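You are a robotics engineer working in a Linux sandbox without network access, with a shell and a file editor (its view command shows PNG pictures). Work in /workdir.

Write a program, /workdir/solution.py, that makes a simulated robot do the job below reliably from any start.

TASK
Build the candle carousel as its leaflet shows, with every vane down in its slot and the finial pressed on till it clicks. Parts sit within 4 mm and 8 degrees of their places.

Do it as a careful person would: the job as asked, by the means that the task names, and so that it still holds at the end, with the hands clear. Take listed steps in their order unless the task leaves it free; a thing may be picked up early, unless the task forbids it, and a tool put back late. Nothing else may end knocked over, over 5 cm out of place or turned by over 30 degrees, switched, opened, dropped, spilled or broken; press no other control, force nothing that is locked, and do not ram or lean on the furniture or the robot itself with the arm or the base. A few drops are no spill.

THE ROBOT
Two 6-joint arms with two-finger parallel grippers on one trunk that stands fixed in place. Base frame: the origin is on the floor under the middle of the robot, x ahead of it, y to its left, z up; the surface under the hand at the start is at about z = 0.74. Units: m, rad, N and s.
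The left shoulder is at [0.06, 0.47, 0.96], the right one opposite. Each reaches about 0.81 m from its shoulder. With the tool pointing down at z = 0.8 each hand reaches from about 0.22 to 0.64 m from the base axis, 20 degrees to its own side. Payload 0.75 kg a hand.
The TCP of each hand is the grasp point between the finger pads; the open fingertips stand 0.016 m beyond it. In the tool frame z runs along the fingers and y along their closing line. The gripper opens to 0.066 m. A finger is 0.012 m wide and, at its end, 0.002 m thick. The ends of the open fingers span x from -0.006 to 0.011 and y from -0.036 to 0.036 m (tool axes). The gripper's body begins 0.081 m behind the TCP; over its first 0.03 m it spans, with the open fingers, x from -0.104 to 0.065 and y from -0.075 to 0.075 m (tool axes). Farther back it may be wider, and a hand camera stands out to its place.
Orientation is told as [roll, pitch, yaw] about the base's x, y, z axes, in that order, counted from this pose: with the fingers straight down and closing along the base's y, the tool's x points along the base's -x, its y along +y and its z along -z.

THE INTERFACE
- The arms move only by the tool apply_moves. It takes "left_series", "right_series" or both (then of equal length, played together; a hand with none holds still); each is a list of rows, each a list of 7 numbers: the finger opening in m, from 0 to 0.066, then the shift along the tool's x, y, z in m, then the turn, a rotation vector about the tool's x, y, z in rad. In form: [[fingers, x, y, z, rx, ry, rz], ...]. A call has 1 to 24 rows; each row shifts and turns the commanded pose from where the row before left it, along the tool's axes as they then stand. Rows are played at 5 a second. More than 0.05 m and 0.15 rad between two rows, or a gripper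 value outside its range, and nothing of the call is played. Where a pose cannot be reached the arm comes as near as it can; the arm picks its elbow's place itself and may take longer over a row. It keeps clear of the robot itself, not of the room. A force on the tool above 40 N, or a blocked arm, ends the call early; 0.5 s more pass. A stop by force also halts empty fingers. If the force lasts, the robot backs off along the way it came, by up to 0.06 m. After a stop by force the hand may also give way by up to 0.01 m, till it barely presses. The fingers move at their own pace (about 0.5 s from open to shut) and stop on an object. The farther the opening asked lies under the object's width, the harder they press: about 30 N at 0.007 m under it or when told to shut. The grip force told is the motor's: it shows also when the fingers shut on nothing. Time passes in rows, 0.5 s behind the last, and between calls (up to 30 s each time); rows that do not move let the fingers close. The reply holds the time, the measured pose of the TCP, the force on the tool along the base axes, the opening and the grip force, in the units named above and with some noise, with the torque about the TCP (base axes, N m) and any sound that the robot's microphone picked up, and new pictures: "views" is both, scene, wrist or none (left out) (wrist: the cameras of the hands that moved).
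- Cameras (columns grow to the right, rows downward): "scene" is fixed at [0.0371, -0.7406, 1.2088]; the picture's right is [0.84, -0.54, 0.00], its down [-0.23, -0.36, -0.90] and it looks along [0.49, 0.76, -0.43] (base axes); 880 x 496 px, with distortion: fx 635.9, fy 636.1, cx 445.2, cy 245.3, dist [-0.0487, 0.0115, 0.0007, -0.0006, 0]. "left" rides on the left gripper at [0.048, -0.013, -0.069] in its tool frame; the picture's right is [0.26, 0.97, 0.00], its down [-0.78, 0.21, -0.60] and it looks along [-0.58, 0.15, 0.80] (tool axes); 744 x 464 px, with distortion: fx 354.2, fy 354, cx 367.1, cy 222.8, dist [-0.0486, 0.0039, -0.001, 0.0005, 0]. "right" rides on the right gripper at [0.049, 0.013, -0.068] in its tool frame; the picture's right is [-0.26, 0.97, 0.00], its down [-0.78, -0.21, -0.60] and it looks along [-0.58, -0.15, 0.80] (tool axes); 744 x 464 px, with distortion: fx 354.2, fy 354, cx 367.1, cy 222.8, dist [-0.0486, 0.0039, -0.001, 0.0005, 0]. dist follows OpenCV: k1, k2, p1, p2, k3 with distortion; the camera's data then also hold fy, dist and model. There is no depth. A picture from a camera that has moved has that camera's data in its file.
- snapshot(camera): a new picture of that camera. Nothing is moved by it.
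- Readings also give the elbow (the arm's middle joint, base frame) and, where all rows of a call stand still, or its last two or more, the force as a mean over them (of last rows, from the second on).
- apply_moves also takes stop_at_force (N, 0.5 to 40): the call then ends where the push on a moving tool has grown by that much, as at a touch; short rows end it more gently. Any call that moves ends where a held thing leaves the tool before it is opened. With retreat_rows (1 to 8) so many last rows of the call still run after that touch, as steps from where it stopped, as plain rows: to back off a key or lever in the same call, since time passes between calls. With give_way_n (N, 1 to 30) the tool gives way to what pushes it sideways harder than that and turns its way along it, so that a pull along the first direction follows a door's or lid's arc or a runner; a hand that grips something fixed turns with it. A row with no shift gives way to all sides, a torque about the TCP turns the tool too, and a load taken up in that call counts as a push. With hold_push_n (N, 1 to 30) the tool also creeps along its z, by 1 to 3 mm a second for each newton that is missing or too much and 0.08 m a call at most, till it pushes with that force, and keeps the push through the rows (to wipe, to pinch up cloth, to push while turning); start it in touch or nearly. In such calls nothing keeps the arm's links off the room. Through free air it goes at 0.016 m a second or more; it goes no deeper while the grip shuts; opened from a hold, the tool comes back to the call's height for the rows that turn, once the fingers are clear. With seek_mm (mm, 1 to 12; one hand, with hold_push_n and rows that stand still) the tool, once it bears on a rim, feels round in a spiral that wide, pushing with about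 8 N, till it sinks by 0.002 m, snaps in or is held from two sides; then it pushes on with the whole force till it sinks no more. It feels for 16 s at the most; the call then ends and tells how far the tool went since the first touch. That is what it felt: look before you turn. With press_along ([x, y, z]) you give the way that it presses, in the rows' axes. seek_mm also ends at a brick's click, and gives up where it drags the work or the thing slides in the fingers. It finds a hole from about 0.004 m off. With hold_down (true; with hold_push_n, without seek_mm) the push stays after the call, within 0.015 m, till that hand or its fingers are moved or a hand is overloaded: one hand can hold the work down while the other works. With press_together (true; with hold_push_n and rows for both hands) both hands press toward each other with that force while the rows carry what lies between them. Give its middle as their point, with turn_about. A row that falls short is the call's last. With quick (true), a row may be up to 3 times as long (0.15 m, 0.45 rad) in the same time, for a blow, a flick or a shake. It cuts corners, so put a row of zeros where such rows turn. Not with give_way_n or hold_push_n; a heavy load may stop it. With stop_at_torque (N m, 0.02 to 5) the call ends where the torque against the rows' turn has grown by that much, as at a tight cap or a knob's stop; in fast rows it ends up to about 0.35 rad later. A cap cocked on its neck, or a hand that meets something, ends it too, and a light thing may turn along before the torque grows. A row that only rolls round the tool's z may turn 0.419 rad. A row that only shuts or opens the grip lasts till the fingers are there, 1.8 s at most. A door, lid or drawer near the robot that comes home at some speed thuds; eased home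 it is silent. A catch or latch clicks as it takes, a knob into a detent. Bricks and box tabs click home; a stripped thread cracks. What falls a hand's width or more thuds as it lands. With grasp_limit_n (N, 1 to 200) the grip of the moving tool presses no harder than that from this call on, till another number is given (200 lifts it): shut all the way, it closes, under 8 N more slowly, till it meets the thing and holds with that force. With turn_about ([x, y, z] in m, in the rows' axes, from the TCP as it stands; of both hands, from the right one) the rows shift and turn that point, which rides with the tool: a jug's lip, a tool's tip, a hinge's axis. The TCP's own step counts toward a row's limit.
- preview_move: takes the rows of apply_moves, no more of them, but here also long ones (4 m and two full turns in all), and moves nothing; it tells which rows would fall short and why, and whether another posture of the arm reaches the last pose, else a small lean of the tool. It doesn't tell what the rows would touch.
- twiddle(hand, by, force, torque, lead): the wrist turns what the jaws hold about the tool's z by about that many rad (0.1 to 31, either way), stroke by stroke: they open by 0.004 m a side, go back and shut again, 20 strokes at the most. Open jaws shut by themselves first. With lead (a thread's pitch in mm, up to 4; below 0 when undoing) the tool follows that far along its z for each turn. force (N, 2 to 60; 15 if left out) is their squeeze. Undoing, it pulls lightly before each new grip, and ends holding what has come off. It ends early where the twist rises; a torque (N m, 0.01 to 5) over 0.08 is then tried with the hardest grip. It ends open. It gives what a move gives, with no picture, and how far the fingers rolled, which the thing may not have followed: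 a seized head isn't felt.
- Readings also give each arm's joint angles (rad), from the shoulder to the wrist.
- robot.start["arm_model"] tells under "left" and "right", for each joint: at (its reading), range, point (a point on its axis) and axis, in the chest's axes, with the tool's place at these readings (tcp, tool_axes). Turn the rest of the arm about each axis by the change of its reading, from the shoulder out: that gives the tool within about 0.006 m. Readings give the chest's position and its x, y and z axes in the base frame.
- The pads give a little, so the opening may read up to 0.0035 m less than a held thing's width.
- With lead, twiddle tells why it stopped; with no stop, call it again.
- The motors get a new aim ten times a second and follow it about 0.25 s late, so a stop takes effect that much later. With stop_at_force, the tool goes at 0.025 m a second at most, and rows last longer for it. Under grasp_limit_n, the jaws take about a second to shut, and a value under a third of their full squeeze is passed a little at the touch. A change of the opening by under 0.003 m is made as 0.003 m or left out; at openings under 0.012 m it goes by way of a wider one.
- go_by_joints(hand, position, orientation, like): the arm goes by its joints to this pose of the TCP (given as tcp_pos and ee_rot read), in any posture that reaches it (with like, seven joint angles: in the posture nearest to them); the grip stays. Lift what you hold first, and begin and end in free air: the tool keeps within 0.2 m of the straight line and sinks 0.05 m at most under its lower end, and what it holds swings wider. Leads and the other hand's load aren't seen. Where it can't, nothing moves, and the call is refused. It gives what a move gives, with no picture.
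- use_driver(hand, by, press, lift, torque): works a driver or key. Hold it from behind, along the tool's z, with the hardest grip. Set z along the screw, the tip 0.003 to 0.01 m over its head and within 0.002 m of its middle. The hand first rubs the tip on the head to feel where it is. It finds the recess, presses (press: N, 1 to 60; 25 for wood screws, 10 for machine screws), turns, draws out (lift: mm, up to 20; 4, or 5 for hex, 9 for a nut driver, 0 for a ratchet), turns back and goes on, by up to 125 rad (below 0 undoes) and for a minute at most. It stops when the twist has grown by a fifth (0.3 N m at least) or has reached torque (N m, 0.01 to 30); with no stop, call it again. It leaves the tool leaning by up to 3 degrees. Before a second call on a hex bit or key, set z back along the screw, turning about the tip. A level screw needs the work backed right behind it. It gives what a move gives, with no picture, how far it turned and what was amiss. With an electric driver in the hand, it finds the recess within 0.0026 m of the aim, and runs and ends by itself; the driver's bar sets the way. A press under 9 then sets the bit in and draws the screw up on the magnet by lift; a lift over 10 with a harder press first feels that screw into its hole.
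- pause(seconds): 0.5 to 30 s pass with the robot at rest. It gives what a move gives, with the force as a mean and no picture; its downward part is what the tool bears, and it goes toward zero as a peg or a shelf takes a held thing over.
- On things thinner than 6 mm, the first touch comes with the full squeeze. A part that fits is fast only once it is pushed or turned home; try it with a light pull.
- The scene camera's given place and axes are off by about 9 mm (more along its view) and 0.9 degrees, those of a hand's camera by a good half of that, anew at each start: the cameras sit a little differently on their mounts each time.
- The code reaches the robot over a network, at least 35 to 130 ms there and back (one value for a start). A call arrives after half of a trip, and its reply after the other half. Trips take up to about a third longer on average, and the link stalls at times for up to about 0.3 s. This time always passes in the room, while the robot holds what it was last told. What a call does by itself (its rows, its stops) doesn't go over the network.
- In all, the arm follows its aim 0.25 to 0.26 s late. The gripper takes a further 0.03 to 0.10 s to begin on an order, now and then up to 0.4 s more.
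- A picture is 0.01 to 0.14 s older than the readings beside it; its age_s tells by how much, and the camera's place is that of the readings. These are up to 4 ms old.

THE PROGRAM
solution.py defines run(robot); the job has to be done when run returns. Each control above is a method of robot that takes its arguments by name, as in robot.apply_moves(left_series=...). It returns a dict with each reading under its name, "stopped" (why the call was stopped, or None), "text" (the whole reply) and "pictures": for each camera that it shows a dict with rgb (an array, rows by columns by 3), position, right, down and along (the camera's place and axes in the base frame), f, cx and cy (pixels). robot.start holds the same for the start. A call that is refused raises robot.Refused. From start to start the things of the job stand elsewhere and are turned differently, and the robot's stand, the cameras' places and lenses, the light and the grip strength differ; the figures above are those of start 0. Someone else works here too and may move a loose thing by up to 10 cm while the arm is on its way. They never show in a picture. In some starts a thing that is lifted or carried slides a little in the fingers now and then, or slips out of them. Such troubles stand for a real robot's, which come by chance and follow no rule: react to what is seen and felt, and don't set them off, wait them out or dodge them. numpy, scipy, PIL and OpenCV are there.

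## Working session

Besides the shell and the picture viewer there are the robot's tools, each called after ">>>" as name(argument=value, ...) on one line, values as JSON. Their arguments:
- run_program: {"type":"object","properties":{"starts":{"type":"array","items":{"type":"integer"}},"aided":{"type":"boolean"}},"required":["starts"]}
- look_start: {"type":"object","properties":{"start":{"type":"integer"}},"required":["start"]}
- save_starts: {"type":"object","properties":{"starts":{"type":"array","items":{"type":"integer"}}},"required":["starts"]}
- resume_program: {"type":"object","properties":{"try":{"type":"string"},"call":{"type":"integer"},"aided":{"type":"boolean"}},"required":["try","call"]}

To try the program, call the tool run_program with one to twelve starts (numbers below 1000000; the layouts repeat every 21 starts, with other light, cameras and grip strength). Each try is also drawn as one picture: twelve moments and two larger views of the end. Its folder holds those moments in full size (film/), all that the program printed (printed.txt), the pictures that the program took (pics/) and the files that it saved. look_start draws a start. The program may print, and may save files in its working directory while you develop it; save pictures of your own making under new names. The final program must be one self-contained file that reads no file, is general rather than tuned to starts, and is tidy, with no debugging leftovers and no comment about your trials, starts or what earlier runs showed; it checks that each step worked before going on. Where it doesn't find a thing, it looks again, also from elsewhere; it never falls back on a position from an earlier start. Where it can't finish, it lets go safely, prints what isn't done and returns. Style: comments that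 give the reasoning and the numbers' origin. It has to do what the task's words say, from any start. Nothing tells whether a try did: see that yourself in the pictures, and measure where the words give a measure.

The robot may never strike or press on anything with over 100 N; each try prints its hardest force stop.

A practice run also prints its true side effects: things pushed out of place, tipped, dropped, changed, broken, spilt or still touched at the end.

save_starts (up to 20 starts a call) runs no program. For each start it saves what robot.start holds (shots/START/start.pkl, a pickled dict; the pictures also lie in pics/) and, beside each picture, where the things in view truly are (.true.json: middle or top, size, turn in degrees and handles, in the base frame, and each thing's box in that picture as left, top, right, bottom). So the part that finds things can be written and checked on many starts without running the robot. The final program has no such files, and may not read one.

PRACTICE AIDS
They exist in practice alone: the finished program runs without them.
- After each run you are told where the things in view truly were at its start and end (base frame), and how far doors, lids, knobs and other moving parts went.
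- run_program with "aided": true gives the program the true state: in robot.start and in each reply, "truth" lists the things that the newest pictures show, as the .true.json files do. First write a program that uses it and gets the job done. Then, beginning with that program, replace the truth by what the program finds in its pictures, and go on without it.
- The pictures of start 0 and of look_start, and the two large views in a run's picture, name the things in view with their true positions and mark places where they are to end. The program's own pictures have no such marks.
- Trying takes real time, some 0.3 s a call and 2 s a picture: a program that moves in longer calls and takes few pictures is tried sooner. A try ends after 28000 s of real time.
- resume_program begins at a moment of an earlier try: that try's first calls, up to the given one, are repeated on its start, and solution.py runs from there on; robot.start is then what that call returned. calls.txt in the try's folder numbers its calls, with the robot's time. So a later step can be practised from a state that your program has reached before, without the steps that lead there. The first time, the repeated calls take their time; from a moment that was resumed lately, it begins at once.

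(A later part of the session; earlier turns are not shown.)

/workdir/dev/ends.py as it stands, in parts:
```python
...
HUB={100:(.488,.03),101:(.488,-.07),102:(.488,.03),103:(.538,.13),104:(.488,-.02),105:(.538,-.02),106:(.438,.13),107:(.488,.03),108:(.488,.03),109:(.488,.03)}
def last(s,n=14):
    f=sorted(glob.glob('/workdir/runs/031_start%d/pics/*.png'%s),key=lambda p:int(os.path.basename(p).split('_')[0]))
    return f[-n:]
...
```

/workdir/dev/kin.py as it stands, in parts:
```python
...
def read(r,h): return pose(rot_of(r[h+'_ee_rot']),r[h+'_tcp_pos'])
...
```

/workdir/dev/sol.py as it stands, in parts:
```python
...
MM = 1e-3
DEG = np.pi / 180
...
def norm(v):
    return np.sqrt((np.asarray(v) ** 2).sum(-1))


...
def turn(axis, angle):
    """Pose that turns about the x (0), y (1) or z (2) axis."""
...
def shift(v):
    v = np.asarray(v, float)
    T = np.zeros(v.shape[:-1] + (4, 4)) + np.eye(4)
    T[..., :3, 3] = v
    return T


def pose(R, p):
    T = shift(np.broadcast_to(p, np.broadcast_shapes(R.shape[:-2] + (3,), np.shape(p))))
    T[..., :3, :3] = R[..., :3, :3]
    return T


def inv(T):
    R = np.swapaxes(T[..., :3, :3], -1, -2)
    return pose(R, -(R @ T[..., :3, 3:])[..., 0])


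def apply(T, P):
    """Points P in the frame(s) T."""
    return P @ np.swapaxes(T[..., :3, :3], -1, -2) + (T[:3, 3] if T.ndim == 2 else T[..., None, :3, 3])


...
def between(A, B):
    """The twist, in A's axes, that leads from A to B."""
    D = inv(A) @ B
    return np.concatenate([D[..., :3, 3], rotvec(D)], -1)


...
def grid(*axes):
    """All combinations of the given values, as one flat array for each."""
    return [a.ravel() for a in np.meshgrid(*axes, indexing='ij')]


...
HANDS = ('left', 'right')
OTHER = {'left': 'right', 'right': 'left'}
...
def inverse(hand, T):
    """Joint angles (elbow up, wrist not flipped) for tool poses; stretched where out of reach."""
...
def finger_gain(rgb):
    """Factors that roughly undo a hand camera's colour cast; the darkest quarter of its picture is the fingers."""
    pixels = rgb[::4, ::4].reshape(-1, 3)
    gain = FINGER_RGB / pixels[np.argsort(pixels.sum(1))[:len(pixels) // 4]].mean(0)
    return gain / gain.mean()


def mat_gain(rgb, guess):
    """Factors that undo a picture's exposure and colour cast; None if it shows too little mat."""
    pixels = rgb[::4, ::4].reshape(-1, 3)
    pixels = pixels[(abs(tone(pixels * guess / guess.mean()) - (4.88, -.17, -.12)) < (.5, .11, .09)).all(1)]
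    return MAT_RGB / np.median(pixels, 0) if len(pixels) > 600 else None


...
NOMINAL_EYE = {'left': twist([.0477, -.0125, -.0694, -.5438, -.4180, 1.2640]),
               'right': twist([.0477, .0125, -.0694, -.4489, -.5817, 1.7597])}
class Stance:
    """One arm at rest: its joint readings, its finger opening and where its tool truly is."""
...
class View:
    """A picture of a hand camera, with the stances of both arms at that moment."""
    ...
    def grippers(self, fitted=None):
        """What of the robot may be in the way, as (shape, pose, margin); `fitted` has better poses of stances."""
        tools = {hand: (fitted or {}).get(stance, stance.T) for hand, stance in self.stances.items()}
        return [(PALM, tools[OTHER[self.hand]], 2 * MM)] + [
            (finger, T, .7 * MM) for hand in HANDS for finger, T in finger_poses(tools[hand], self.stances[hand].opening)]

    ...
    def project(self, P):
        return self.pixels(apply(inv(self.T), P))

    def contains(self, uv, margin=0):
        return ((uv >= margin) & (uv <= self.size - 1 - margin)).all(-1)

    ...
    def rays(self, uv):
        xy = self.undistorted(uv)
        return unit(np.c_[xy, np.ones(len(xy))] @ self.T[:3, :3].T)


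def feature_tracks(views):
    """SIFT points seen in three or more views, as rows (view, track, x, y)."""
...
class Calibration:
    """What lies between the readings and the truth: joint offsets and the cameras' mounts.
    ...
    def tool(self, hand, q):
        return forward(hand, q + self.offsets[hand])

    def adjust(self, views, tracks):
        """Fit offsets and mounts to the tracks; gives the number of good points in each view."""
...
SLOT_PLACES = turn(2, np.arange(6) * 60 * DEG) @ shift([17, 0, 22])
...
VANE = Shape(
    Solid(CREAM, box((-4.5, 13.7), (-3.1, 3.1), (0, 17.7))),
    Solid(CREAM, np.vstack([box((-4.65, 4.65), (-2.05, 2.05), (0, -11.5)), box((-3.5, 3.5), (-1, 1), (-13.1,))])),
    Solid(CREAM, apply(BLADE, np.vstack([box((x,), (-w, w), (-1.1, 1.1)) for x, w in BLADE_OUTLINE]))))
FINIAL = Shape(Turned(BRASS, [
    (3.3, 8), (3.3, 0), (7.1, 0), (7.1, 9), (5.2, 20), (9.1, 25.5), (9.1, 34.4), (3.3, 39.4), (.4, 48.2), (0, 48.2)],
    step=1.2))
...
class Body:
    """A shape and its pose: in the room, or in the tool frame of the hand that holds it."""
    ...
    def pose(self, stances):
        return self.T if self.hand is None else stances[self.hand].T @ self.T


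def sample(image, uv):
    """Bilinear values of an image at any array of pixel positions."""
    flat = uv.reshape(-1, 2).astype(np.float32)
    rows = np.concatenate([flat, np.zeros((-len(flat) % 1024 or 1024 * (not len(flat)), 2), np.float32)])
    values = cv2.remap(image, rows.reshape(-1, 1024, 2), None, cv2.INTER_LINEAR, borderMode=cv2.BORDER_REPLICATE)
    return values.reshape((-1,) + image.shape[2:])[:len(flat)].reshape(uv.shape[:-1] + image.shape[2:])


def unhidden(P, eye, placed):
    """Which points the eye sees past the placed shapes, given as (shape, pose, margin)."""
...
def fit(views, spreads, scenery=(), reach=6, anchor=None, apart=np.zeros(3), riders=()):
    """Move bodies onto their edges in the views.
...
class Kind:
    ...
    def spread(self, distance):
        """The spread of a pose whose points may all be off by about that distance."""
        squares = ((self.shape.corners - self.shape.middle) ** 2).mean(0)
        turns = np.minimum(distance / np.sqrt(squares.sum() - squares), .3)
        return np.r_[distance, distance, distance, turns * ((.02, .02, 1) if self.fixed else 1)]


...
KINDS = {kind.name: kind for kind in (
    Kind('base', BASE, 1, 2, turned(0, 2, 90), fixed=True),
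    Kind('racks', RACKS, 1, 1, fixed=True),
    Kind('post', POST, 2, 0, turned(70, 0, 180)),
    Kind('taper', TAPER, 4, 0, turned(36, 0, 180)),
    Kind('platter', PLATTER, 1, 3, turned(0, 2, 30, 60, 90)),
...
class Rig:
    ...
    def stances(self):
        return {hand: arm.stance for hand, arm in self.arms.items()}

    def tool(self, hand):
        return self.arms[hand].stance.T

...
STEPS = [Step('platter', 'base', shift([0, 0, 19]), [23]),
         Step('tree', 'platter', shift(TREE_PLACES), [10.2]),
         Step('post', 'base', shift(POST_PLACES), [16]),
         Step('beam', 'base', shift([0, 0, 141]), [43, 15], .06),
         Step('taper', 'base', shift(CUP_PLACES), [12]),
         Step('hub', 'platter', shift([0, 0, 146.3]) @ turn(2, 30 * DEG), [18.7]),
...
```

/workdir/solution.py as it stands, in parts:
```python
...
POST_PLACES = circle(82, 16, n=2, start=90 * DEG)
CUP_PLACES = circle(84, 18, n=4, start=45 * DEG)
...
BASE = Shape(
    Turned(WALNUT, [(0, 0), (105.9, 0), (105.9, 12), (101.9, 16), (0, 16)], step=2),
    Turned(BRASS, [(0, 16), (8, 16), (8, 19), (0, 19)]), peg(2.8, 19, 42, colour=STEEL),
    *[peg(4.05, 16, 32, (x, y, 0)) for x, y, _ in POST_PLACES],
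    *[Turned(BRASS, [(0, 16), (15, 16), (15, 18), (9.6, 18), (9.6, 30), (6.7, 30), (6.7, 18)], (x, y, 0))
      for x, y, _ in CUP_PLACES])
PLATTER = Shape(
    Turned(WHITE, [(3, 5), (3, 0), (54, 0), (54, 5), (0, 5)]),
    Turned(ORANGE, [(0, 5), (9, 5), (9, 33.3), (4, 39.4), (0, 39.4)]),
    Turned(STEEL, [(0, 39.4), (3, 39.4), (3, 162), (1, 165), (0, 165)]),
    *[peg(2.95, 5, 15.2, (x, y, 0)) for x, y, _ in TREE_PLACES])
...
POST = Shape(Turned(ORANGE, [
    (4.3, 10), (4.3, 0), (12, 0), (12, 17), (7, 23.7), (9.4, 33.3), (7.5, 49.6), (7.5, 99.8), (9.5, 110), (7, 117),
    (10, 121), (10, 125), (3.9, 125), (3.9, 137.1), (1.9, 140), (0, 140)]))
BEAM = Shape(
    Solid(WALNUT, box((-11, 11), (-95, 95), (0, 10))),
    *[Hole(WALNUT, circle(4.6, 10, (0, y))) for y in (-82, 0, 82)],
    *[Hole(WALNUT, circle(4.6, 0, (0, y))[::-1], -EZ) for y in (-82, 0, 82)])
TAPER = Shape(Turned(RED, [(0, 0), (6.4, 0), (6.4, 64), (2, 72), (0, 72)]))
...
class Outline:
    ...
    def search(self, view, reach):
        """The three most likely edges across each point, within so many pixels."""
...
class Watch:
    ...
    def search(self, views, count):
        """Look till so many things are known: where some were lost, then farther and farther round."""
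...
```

```bash
cd /workdir; cat > dev/measure_end.py <<'EOF'
"""Offline check of a finished try from its saved pictures: vanes and finial against the hub."""
import os;os.environ['OMP_NUM_THREADS']=os.environ['OPENBLAS_NUM_THREADS']='1'
import sys;sys.path.insert(0,'/workdir/dev')
from sol import *
from ends import HUB as AT,last
import json
np.set_printoptions(precision=1,suppress=True,linewidth=220)
YAW={100:-149,101:-97,102:94,103:-146,104:-95,105:-44,106:-138,107:96,108:-27,109:-134}
def load(f,cal,gains):
    c=json.load(open(f[:-3]+'json'));hand=f[:-4].split('_')[-1];c['rgb']=cv2.imread(f)[...,::-1].copy()
    U,_,Vt=np.linalg.svd(np.c_[c['right'],c['down'],c['along']])
    q=inverse(hand,pose(U@Vt,np.array(c['position']))@inv(NOMINAL_EYE[hand]))
    G=gains[hand];guess=np.median(G,0) if G else finger_gain(c['rgb']);g=mat_gain(c['rgb'],guess)
    if g is not None: G.append(g)
    st=Stance(hand,q,.03,cal.tool(hand,q))
    v=View(c,hand,{hand:st,OTHER[hand]:Stance(OTHER[hand],q,0.,shift([9,9,9]))},cal.eyes,G[-1] if G else guess)
    return v
for s in map(int,sys.argv[1:]):
    files=[f for f in last(s,9999) if 'scene' not in f];cal=Calibration();gains={h:[] for h in HANDS}
    V=[load(f,cal,gains) for f in files[:20]];cal.adjust(V,feature_tracks(V))
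    V=[load(f,cal,gains) for f in files[-11:]]
    for v in V:   # the finger opening isn't saved: take the one whose fingers cover the darkest pixels
        uv=np.stack(grid(np.arange(4,744,8),np.arange(4,464,8)),-1);eye=v.T[:3,3];P=eye+.6*v.rays(uv);rgb=sample(v.smooth,uv).astype(float)
        dark=(rgb.max(1)<120)&(np.ptp(rgb,axis=1)<22);st=v.stances[v.hand]
        def agree(o): st.opening=o;return (dark!=unhidden(P,eye,v.grippers())).mean()
        st.opening=max(np.arange(0,67,2)*MM,key=agree)
    hub=Body(HUB,shift([*AT[s],.918])@turn(2,YAW[s]*DEG),kind=KINDS['hub'])
    seats=[T@STEPS[6].sag for T in SLOT_PLACES*np.array([[1,1,1,MM]]*3+[[1,1,1,1]])]+[shift([0,0,22*MM])]
    parts=[Body(FINIAL if k==6 else VANE,hub.T@T,kind=KINDS['finial' if k==6 else 'vane']) for k,T in enumerate(seats)]
    V=[v for v in V if v.contains(v.project(apply(hub.T,np.array([[0,0,.03]]))),10)[0]]
    Calibration.REST,old=Calibration.REST*3,Calibration.REST
    for reach in (20,12,8):
        fit(V,{hub:hub.kind.spread(3*MM)},parts,reach,riders=[(p,hub) for p in parts])
        for p,T in zip(parts,seats): p.T=hub.T@T
    for p in parts: p.T=p.T@shift([0,0,2*MM])   # begin 2 mm high, so that a seated result isn't just the guess
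    for reach in (8,6,6): fit(V,{b:b.kind.spread(2.5*MM) for b in [hub]+parts},(),reach)
    Calibration.REST=old
    print(s,len(V),'views, hub match %.2f'%hub.match)
    for k,p in enumerate(parts):
        d=between(hub.T@(seats[k]@inv(STEPS[6].sag) if k<6 else seats[k]),p.T)
        print('   %-6s side %.1f up %.1f mm, tilt %.1f deg (match %.2f/%d)'%(p.kind.name,norm(d[:2])*1e3,d[2]*1e3,norm(d[3:5] if k==6 else d[3:])/DEG,p.match,p.points),flush=True)
EOF
./py -c pass; (python dev/measure_end.py 100 101 102 103 104 > /tmp/m1.txt 2>&1 &  python dev/measure_end.py 105 106 107 108 109 > /tmp/m2.txt 2>&1; wait); cat /tmp/m1.txt /tmp/m2.txt
```

```text
100 9 views, hub match 0.85
   vane   side 0.4 up 0.8 mm, tilt 3.0 deg (match 0.92/408)
   vane   side 0.5 up 0.7 mm, tilt 3.0 deg (match 0.93/331)
   vane   side 0.5 up 0.8 mm, tilt 3.3 deg (match 0.89/479)
   vane   side 0.6 up 0.8 mm, tilt 3.6 deg (match 0.95/581)
   vane   side 0.6 up 0.7 mm, tilt 3.2 deg (match 0.89/505)
   vane   side 0.5 up 0.8 mm, tilt 2.9 deg (match 0.94/400)
   finial side 0.1 up 0.1 mm, tilt 0.5 deg (match 0.90/354)
101 8 views, hub match 0.94
   vane   side 0.5 up 0.7 mm, tilt 3.4 deg (match 0.80/201)
   vane   side 0.4 up 0.7 mm, tilt 2.8 deg (match 0.96/307)
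   vane   side 0.5 up 0.7 mm, tilt 2.9 deg (match 0.90/363)
   vane   side 0.5 up 0.5 mm, tilt 3.1 deg (match 0.81/295)
   vane   side 0.4 up 0.7 mm, tilt 3.3 deg (match 0.92/243)
   vane   side 0.4 up 0.6 mm, tilt 3.1 deg (match 0.91/379)
   finial side 0.2 up -0.1 mm, tilt 0.6 deg (match 0.91/177)
102 9 views, hub match 0.96
   vane   side 0.8 up 0.7 mm, tilt 3.2 deg (match 0.91/437)
   vane   side 0.5 up 0.7 mm, tilt 3.3 deg (match 0.90/173)
   vane   side 0.7 up 0.7 mm, tilt 3.0 deg (match 0.82/197)
   vane   side 0.5 up 0.5 mm, tilt 2.9 deg (match 0.91/271)
   vane   side 0.7 up 0.9 mm, tilt 4.3 deg (match 0.85/296)
   vane   side 0.7 up 0.7 mm, tilt 3.2 deg (match 0.97/323)
   finial side 0.4 up -0.0 mm, tilt 0.6 deg (match 0.89/237)
103 9 views, hub match 0.88
   vane   side 0.6 up 0.7 mm, tilt 2.9 deg (match 0.92/422)
   vane   side 0.5 up 0.8 mm, tilt 3.1 deg (match 0.89/349)
   vane   side 0.7 up 0.6 mm, tilt 3.3 deg (match 0.91/355)
   vane   side 0.6 up 0.7 mm, tilt 3.2 deg (match 0.90/704)
   vane   side 0.5 up 0.7 mm, tilt 3.2 deg (match 0.85/632)
   vane   side 0.5 up 0.8 mm, tilt 3.2 deg (match 0.88/509)
   finial side 0.1 up 0.0 mm, tilt 0.5 deg (match 0.87/368)
104 9 views, hub match 0.90
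   vane   side 0.3 up 0.6 mm, tilt 2.6 deg (match 0.81/506)
   vane   side 0.7 up 0.9 mm, tilt 2.4 deg (match 0.72/282)
   vane   side 0.5 up 0.5 mm, tilt 2.6 deg (match 0.93/371)
   vane   side 0.6 up 0.6 mm, tilt 3.8 deg (match 0.89/306)
   vane   side 0.4 up 0.5 mm, tilt 3.2 deg (match 0.87/287)
   vane   side 0.6 up 0.5 mm, tilt 3.0 deg (match 0.89/298)
   finial side 0.1 up -0.1 mm, tilt 0.4 deg (match 0.89/304)
105 9 views, hub match 0.95
   vane   side 0.5 up 0.6 mm, tilt 3.0 deg (match 0.93/442)
   vane   side 0.7 up 0.8 mm, tilt 3.3 deg (match 0.92/578)
   vane   side 0.5 up 0.6 mm, tilt 3.2 deg (match 0.91/527)
   vane   side 0.4 up 0.7 mm, tilt 3.2 deg (match 0.94/330)
   vane   side 0.5 up 0.7 mm, tilt 3.1 deg (match 0.94/550)
   vane   side 0.5 up 0.6 mm, tilt 3.0 deg (match 0.91/275)
   finial side 0.1 up -0.1 mm, tilt 0.1 deg (match 0.90/358)
106 11 views, hub match 0.88
   vane   side 0.4 up 0.6 mm, tilt 2.9 deg (match 0.89/379)
   vane   side 0.6 up 0.6 mm, tilt 3.3 deg (match 0.94/431)
   vane   side 0.5 up 0.6 mm, tilt 3.1 deg (match 0.95/452)
   vane   side 0.5 up 0.7 mm, tilt 3.3 deg (match 0.96/407)
   vane   side 0.5 up 0.7 mm, tilt 3.0 deg (match 0.91/555)
   vane   side 0.5 up 0.7 mm, tilt 3.0 deg (match 0.91/516)
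   finial side 0.1 up -0.2 mm, tilt 0.4 deg (match 0.90/346)
107 8 views, hub match 0.86
   vane   side 0.5 up 0.6 mm, tilt 3.2 deg (match 0.93/538)
   vane   side 0.6 up 0.8 mm, tilt 3.1 deg (match 0.89/366)
   vane   side 0.7 up 0.6 mm, tilt 3.1 deg (match 0.85/326)
   vane   side 0.6 up 0.7 mm, tilt 3.9 deg (match 0.93/361)
   vane   side 0.4 up 0.8 mm, tilt 3.2 deg (match 0.95/363)
   vane   side 0.6 up 0.7 mm, tilt 3.3 deg (match 0.97/439)
   finial side 0.4 up -0.1 mm, tilt 0.5 deg (match 0.87/338)
108 8 views, hub match 0.89
   vane   side 0.7 up 0.6 mm, tilt 3.0 deg (match 0.85/300)
   vane   side 0.4 up 0.7 mm, tilt 3.2 deg (match 0.89/446)
   vane   side 0.6 up 0.6 mm, tilt 3.1 deg (match 0.88/544)
   vane   side 0.6 up 0.6 mm, tilt 3.3 deg (match 0.87/365)
   vane   side 0.4 up 0.4 mm, tilt 3.0 deg (match 0.86/384)
   vane   side 0.7 up 0.5 mm, tilt 2.9 deg (match 0.92/339)
   finial side 0.5 up -0.2 mm, tilt 0.9 deg (match 0.80/257)
109 10 views, hub match 0.82
   vane   side 0.4 up 0.5 mm, tilt 3.5 deg (match 0.75/311)
   vane   side 0.3 up 0.6 mm, tilt 3.2 deg (match 0.80/308)
   vane   side 0.4 up 0.6 mm, tilt 3.2 deg (match 0.88/476)
   vane   side 0.6 up 0.6 mm, tilt 2.9 deg (match 0.87/532)
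   vane   side 0.4 up 0.6 mm, tilt 2.9 deg (match 0.86/625)
   vane   side 0.4 up 0.5 mm, tilt 3.1 deg (match 0.86/373)
   finial side 0.2 up -0.1 mm, tilt 0.4 deg (match 0.83/337)
```

```bash
cd /workdir; for s in 100 105 109; do cmp solution.py runs/031_start$s/solution.py && echo same; done
cat > /tmp/t.py <<'EOF'
import re
src=open('/workdir/dev/measure_end.py').read()
src=src[:src.index("    hub=Body(HUB")]+'''    base=Body(BASE,shift([*AT[s],.748]),kind=KINDS['base'])
    seats=shift(CUP_PLACES*MM);T=[Body(TAPER,base.T@S,kind=KINDS['taper']) for S in seats]
    rest=[Body(POST,base.T@shift(p*MM)) for p in POST_PLACES]+[Body(BEAM,base.T@shift([0,0,.141])),Body(PLATTER,base.T@shift([0,0,.019]))]
    Calibration.REST=Calibration.REST*3
    for reach in (20,10):
        fit(V,{base:base.kind.spread(3*MM)},T+rest,reach,riders=[(p,base) for p in T])
        for p,S in zip(T,seats): p.T=base.T@S
    for reach in (8,6): fit(V,{b:b.kind.spread(2.5*MM) for b in [base]+T},rest,reach)
    for p,S in zip(T,seats):
        d=between(base.T@S,p.T);print((base.T@S)[:2,3]*1e3,'side %.1f up %.1f tilt %.1f match %.2f/%d'%(norm(d[:2])*1e3,d[2]*1e3,norm(d[3:5])/DEG,p.match,p.points))
'''
exec(src)
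EOF
python /tmp/t.py 101
python - <<'EOF'
import tokenize,re,ast
src=open('/workdir/solution.py').read()
texts=[t.string for t in tokenize.generate_tokens(open('/workdir/solution.py').readline) if t.type==tokenize.COMMENT or t.string.startswith('"""')]
print([t[:140] for t in texts if re.search(r'\b(starts?|runs?|tries|tried|practice|batch|TODO|debug|observed|layouts?)\b',t,re.I)])
print(sorted({n.module if isinstance(n,ast.ImportFrom) else n.names[0].name for n in ast.walk(ast.parse(src)) if isinstance(n,(ast.Import,ast.ImportFrom))}))
print(re.findall(r'\btruth\b|\bopen\(|imread|imwrite|np\.load|np\.save|sleep',src))
EOF
grep -h "Trying" runs/031_start*/printed.txt | sed 's/stopped in row [0-9]* //' | cut -c21-90 | sort | uniq -c | sort -rn
```

```text
same
same
same
[550.1 -11.5] side 0.3 up -0.8 tilt 0.3 match 0.87/297
[431.3 -11.6] side 0.6 up -0.6 tilt 0.5 match 0.98/211
[ 431.3 -130.4] side 0.3 up -0.1 tilt 0.2 match 0.92/314
[ 550.1 -130.3] side 0.7 up -0.3 tilt 0.3 match 0.95/189
['# Arm kinematics (link lengths and ranges are those of robot.start["arm_model"])', '"""A solid of revolution; the profile (radius, height) runs outwards, up and back in."""', '"""The rim of a hole in a level face; its corners run anticlockwise seen from outside."""', '"""Aims that make the joints run along a path, and the way that each has gone last."""', '"""Send aims to one hand or both; it is a trouble if they don\'t run to their end."""', '"""Run along paths of true joint angles; then take the lead off, or the joints creep on."""', '# What no camera gets to see is given up after a few tries.', '# A part that keeps giving trouble in the hand gets a fresh start from the mat.']
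['contextlib', 'cv2', 'functools', 'itertools', 'numpy', 'scipy', 'scipy.sparse', 'scipy.spatial', 'scipy.spatial.distance', 'scipy.spatial.transform']
['truth']
      4 the vane has shifted.
      2 there is no clear way for the right arm.
      2 the vane is not where it was.
      2 the fingers did not get the vane.
      2 (left hand): the force on the tool passed its limit at 40 N (the readi
      1 the vane has slid in the fingers.
      1 the vane does not go down.
      1 the vane could not be taken to its place in that grip.
      1 the taper has slid in the fingers.
      1 the platter is not where it was.
      1 the platter is not to be seen clearly.
      1 the finial is not where it was.
      1 the finial has slid in the fingers.
      1 the finial could not be taken to its place in that grip.
      1 the beam does not go down.
      1 the base is not to be seen clearly.
      1 (right hand): the force on the tool passed its limit at 40 N (the read
      1 (left hand): the held thing left the tool; the commanded pose is now t
```

```bash
cd /workdir; grep -n "\btruth\b" solution.py
```

```text
355:    """What lies between the readings and the truth: joint offsets and the cameras' mounts.
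```

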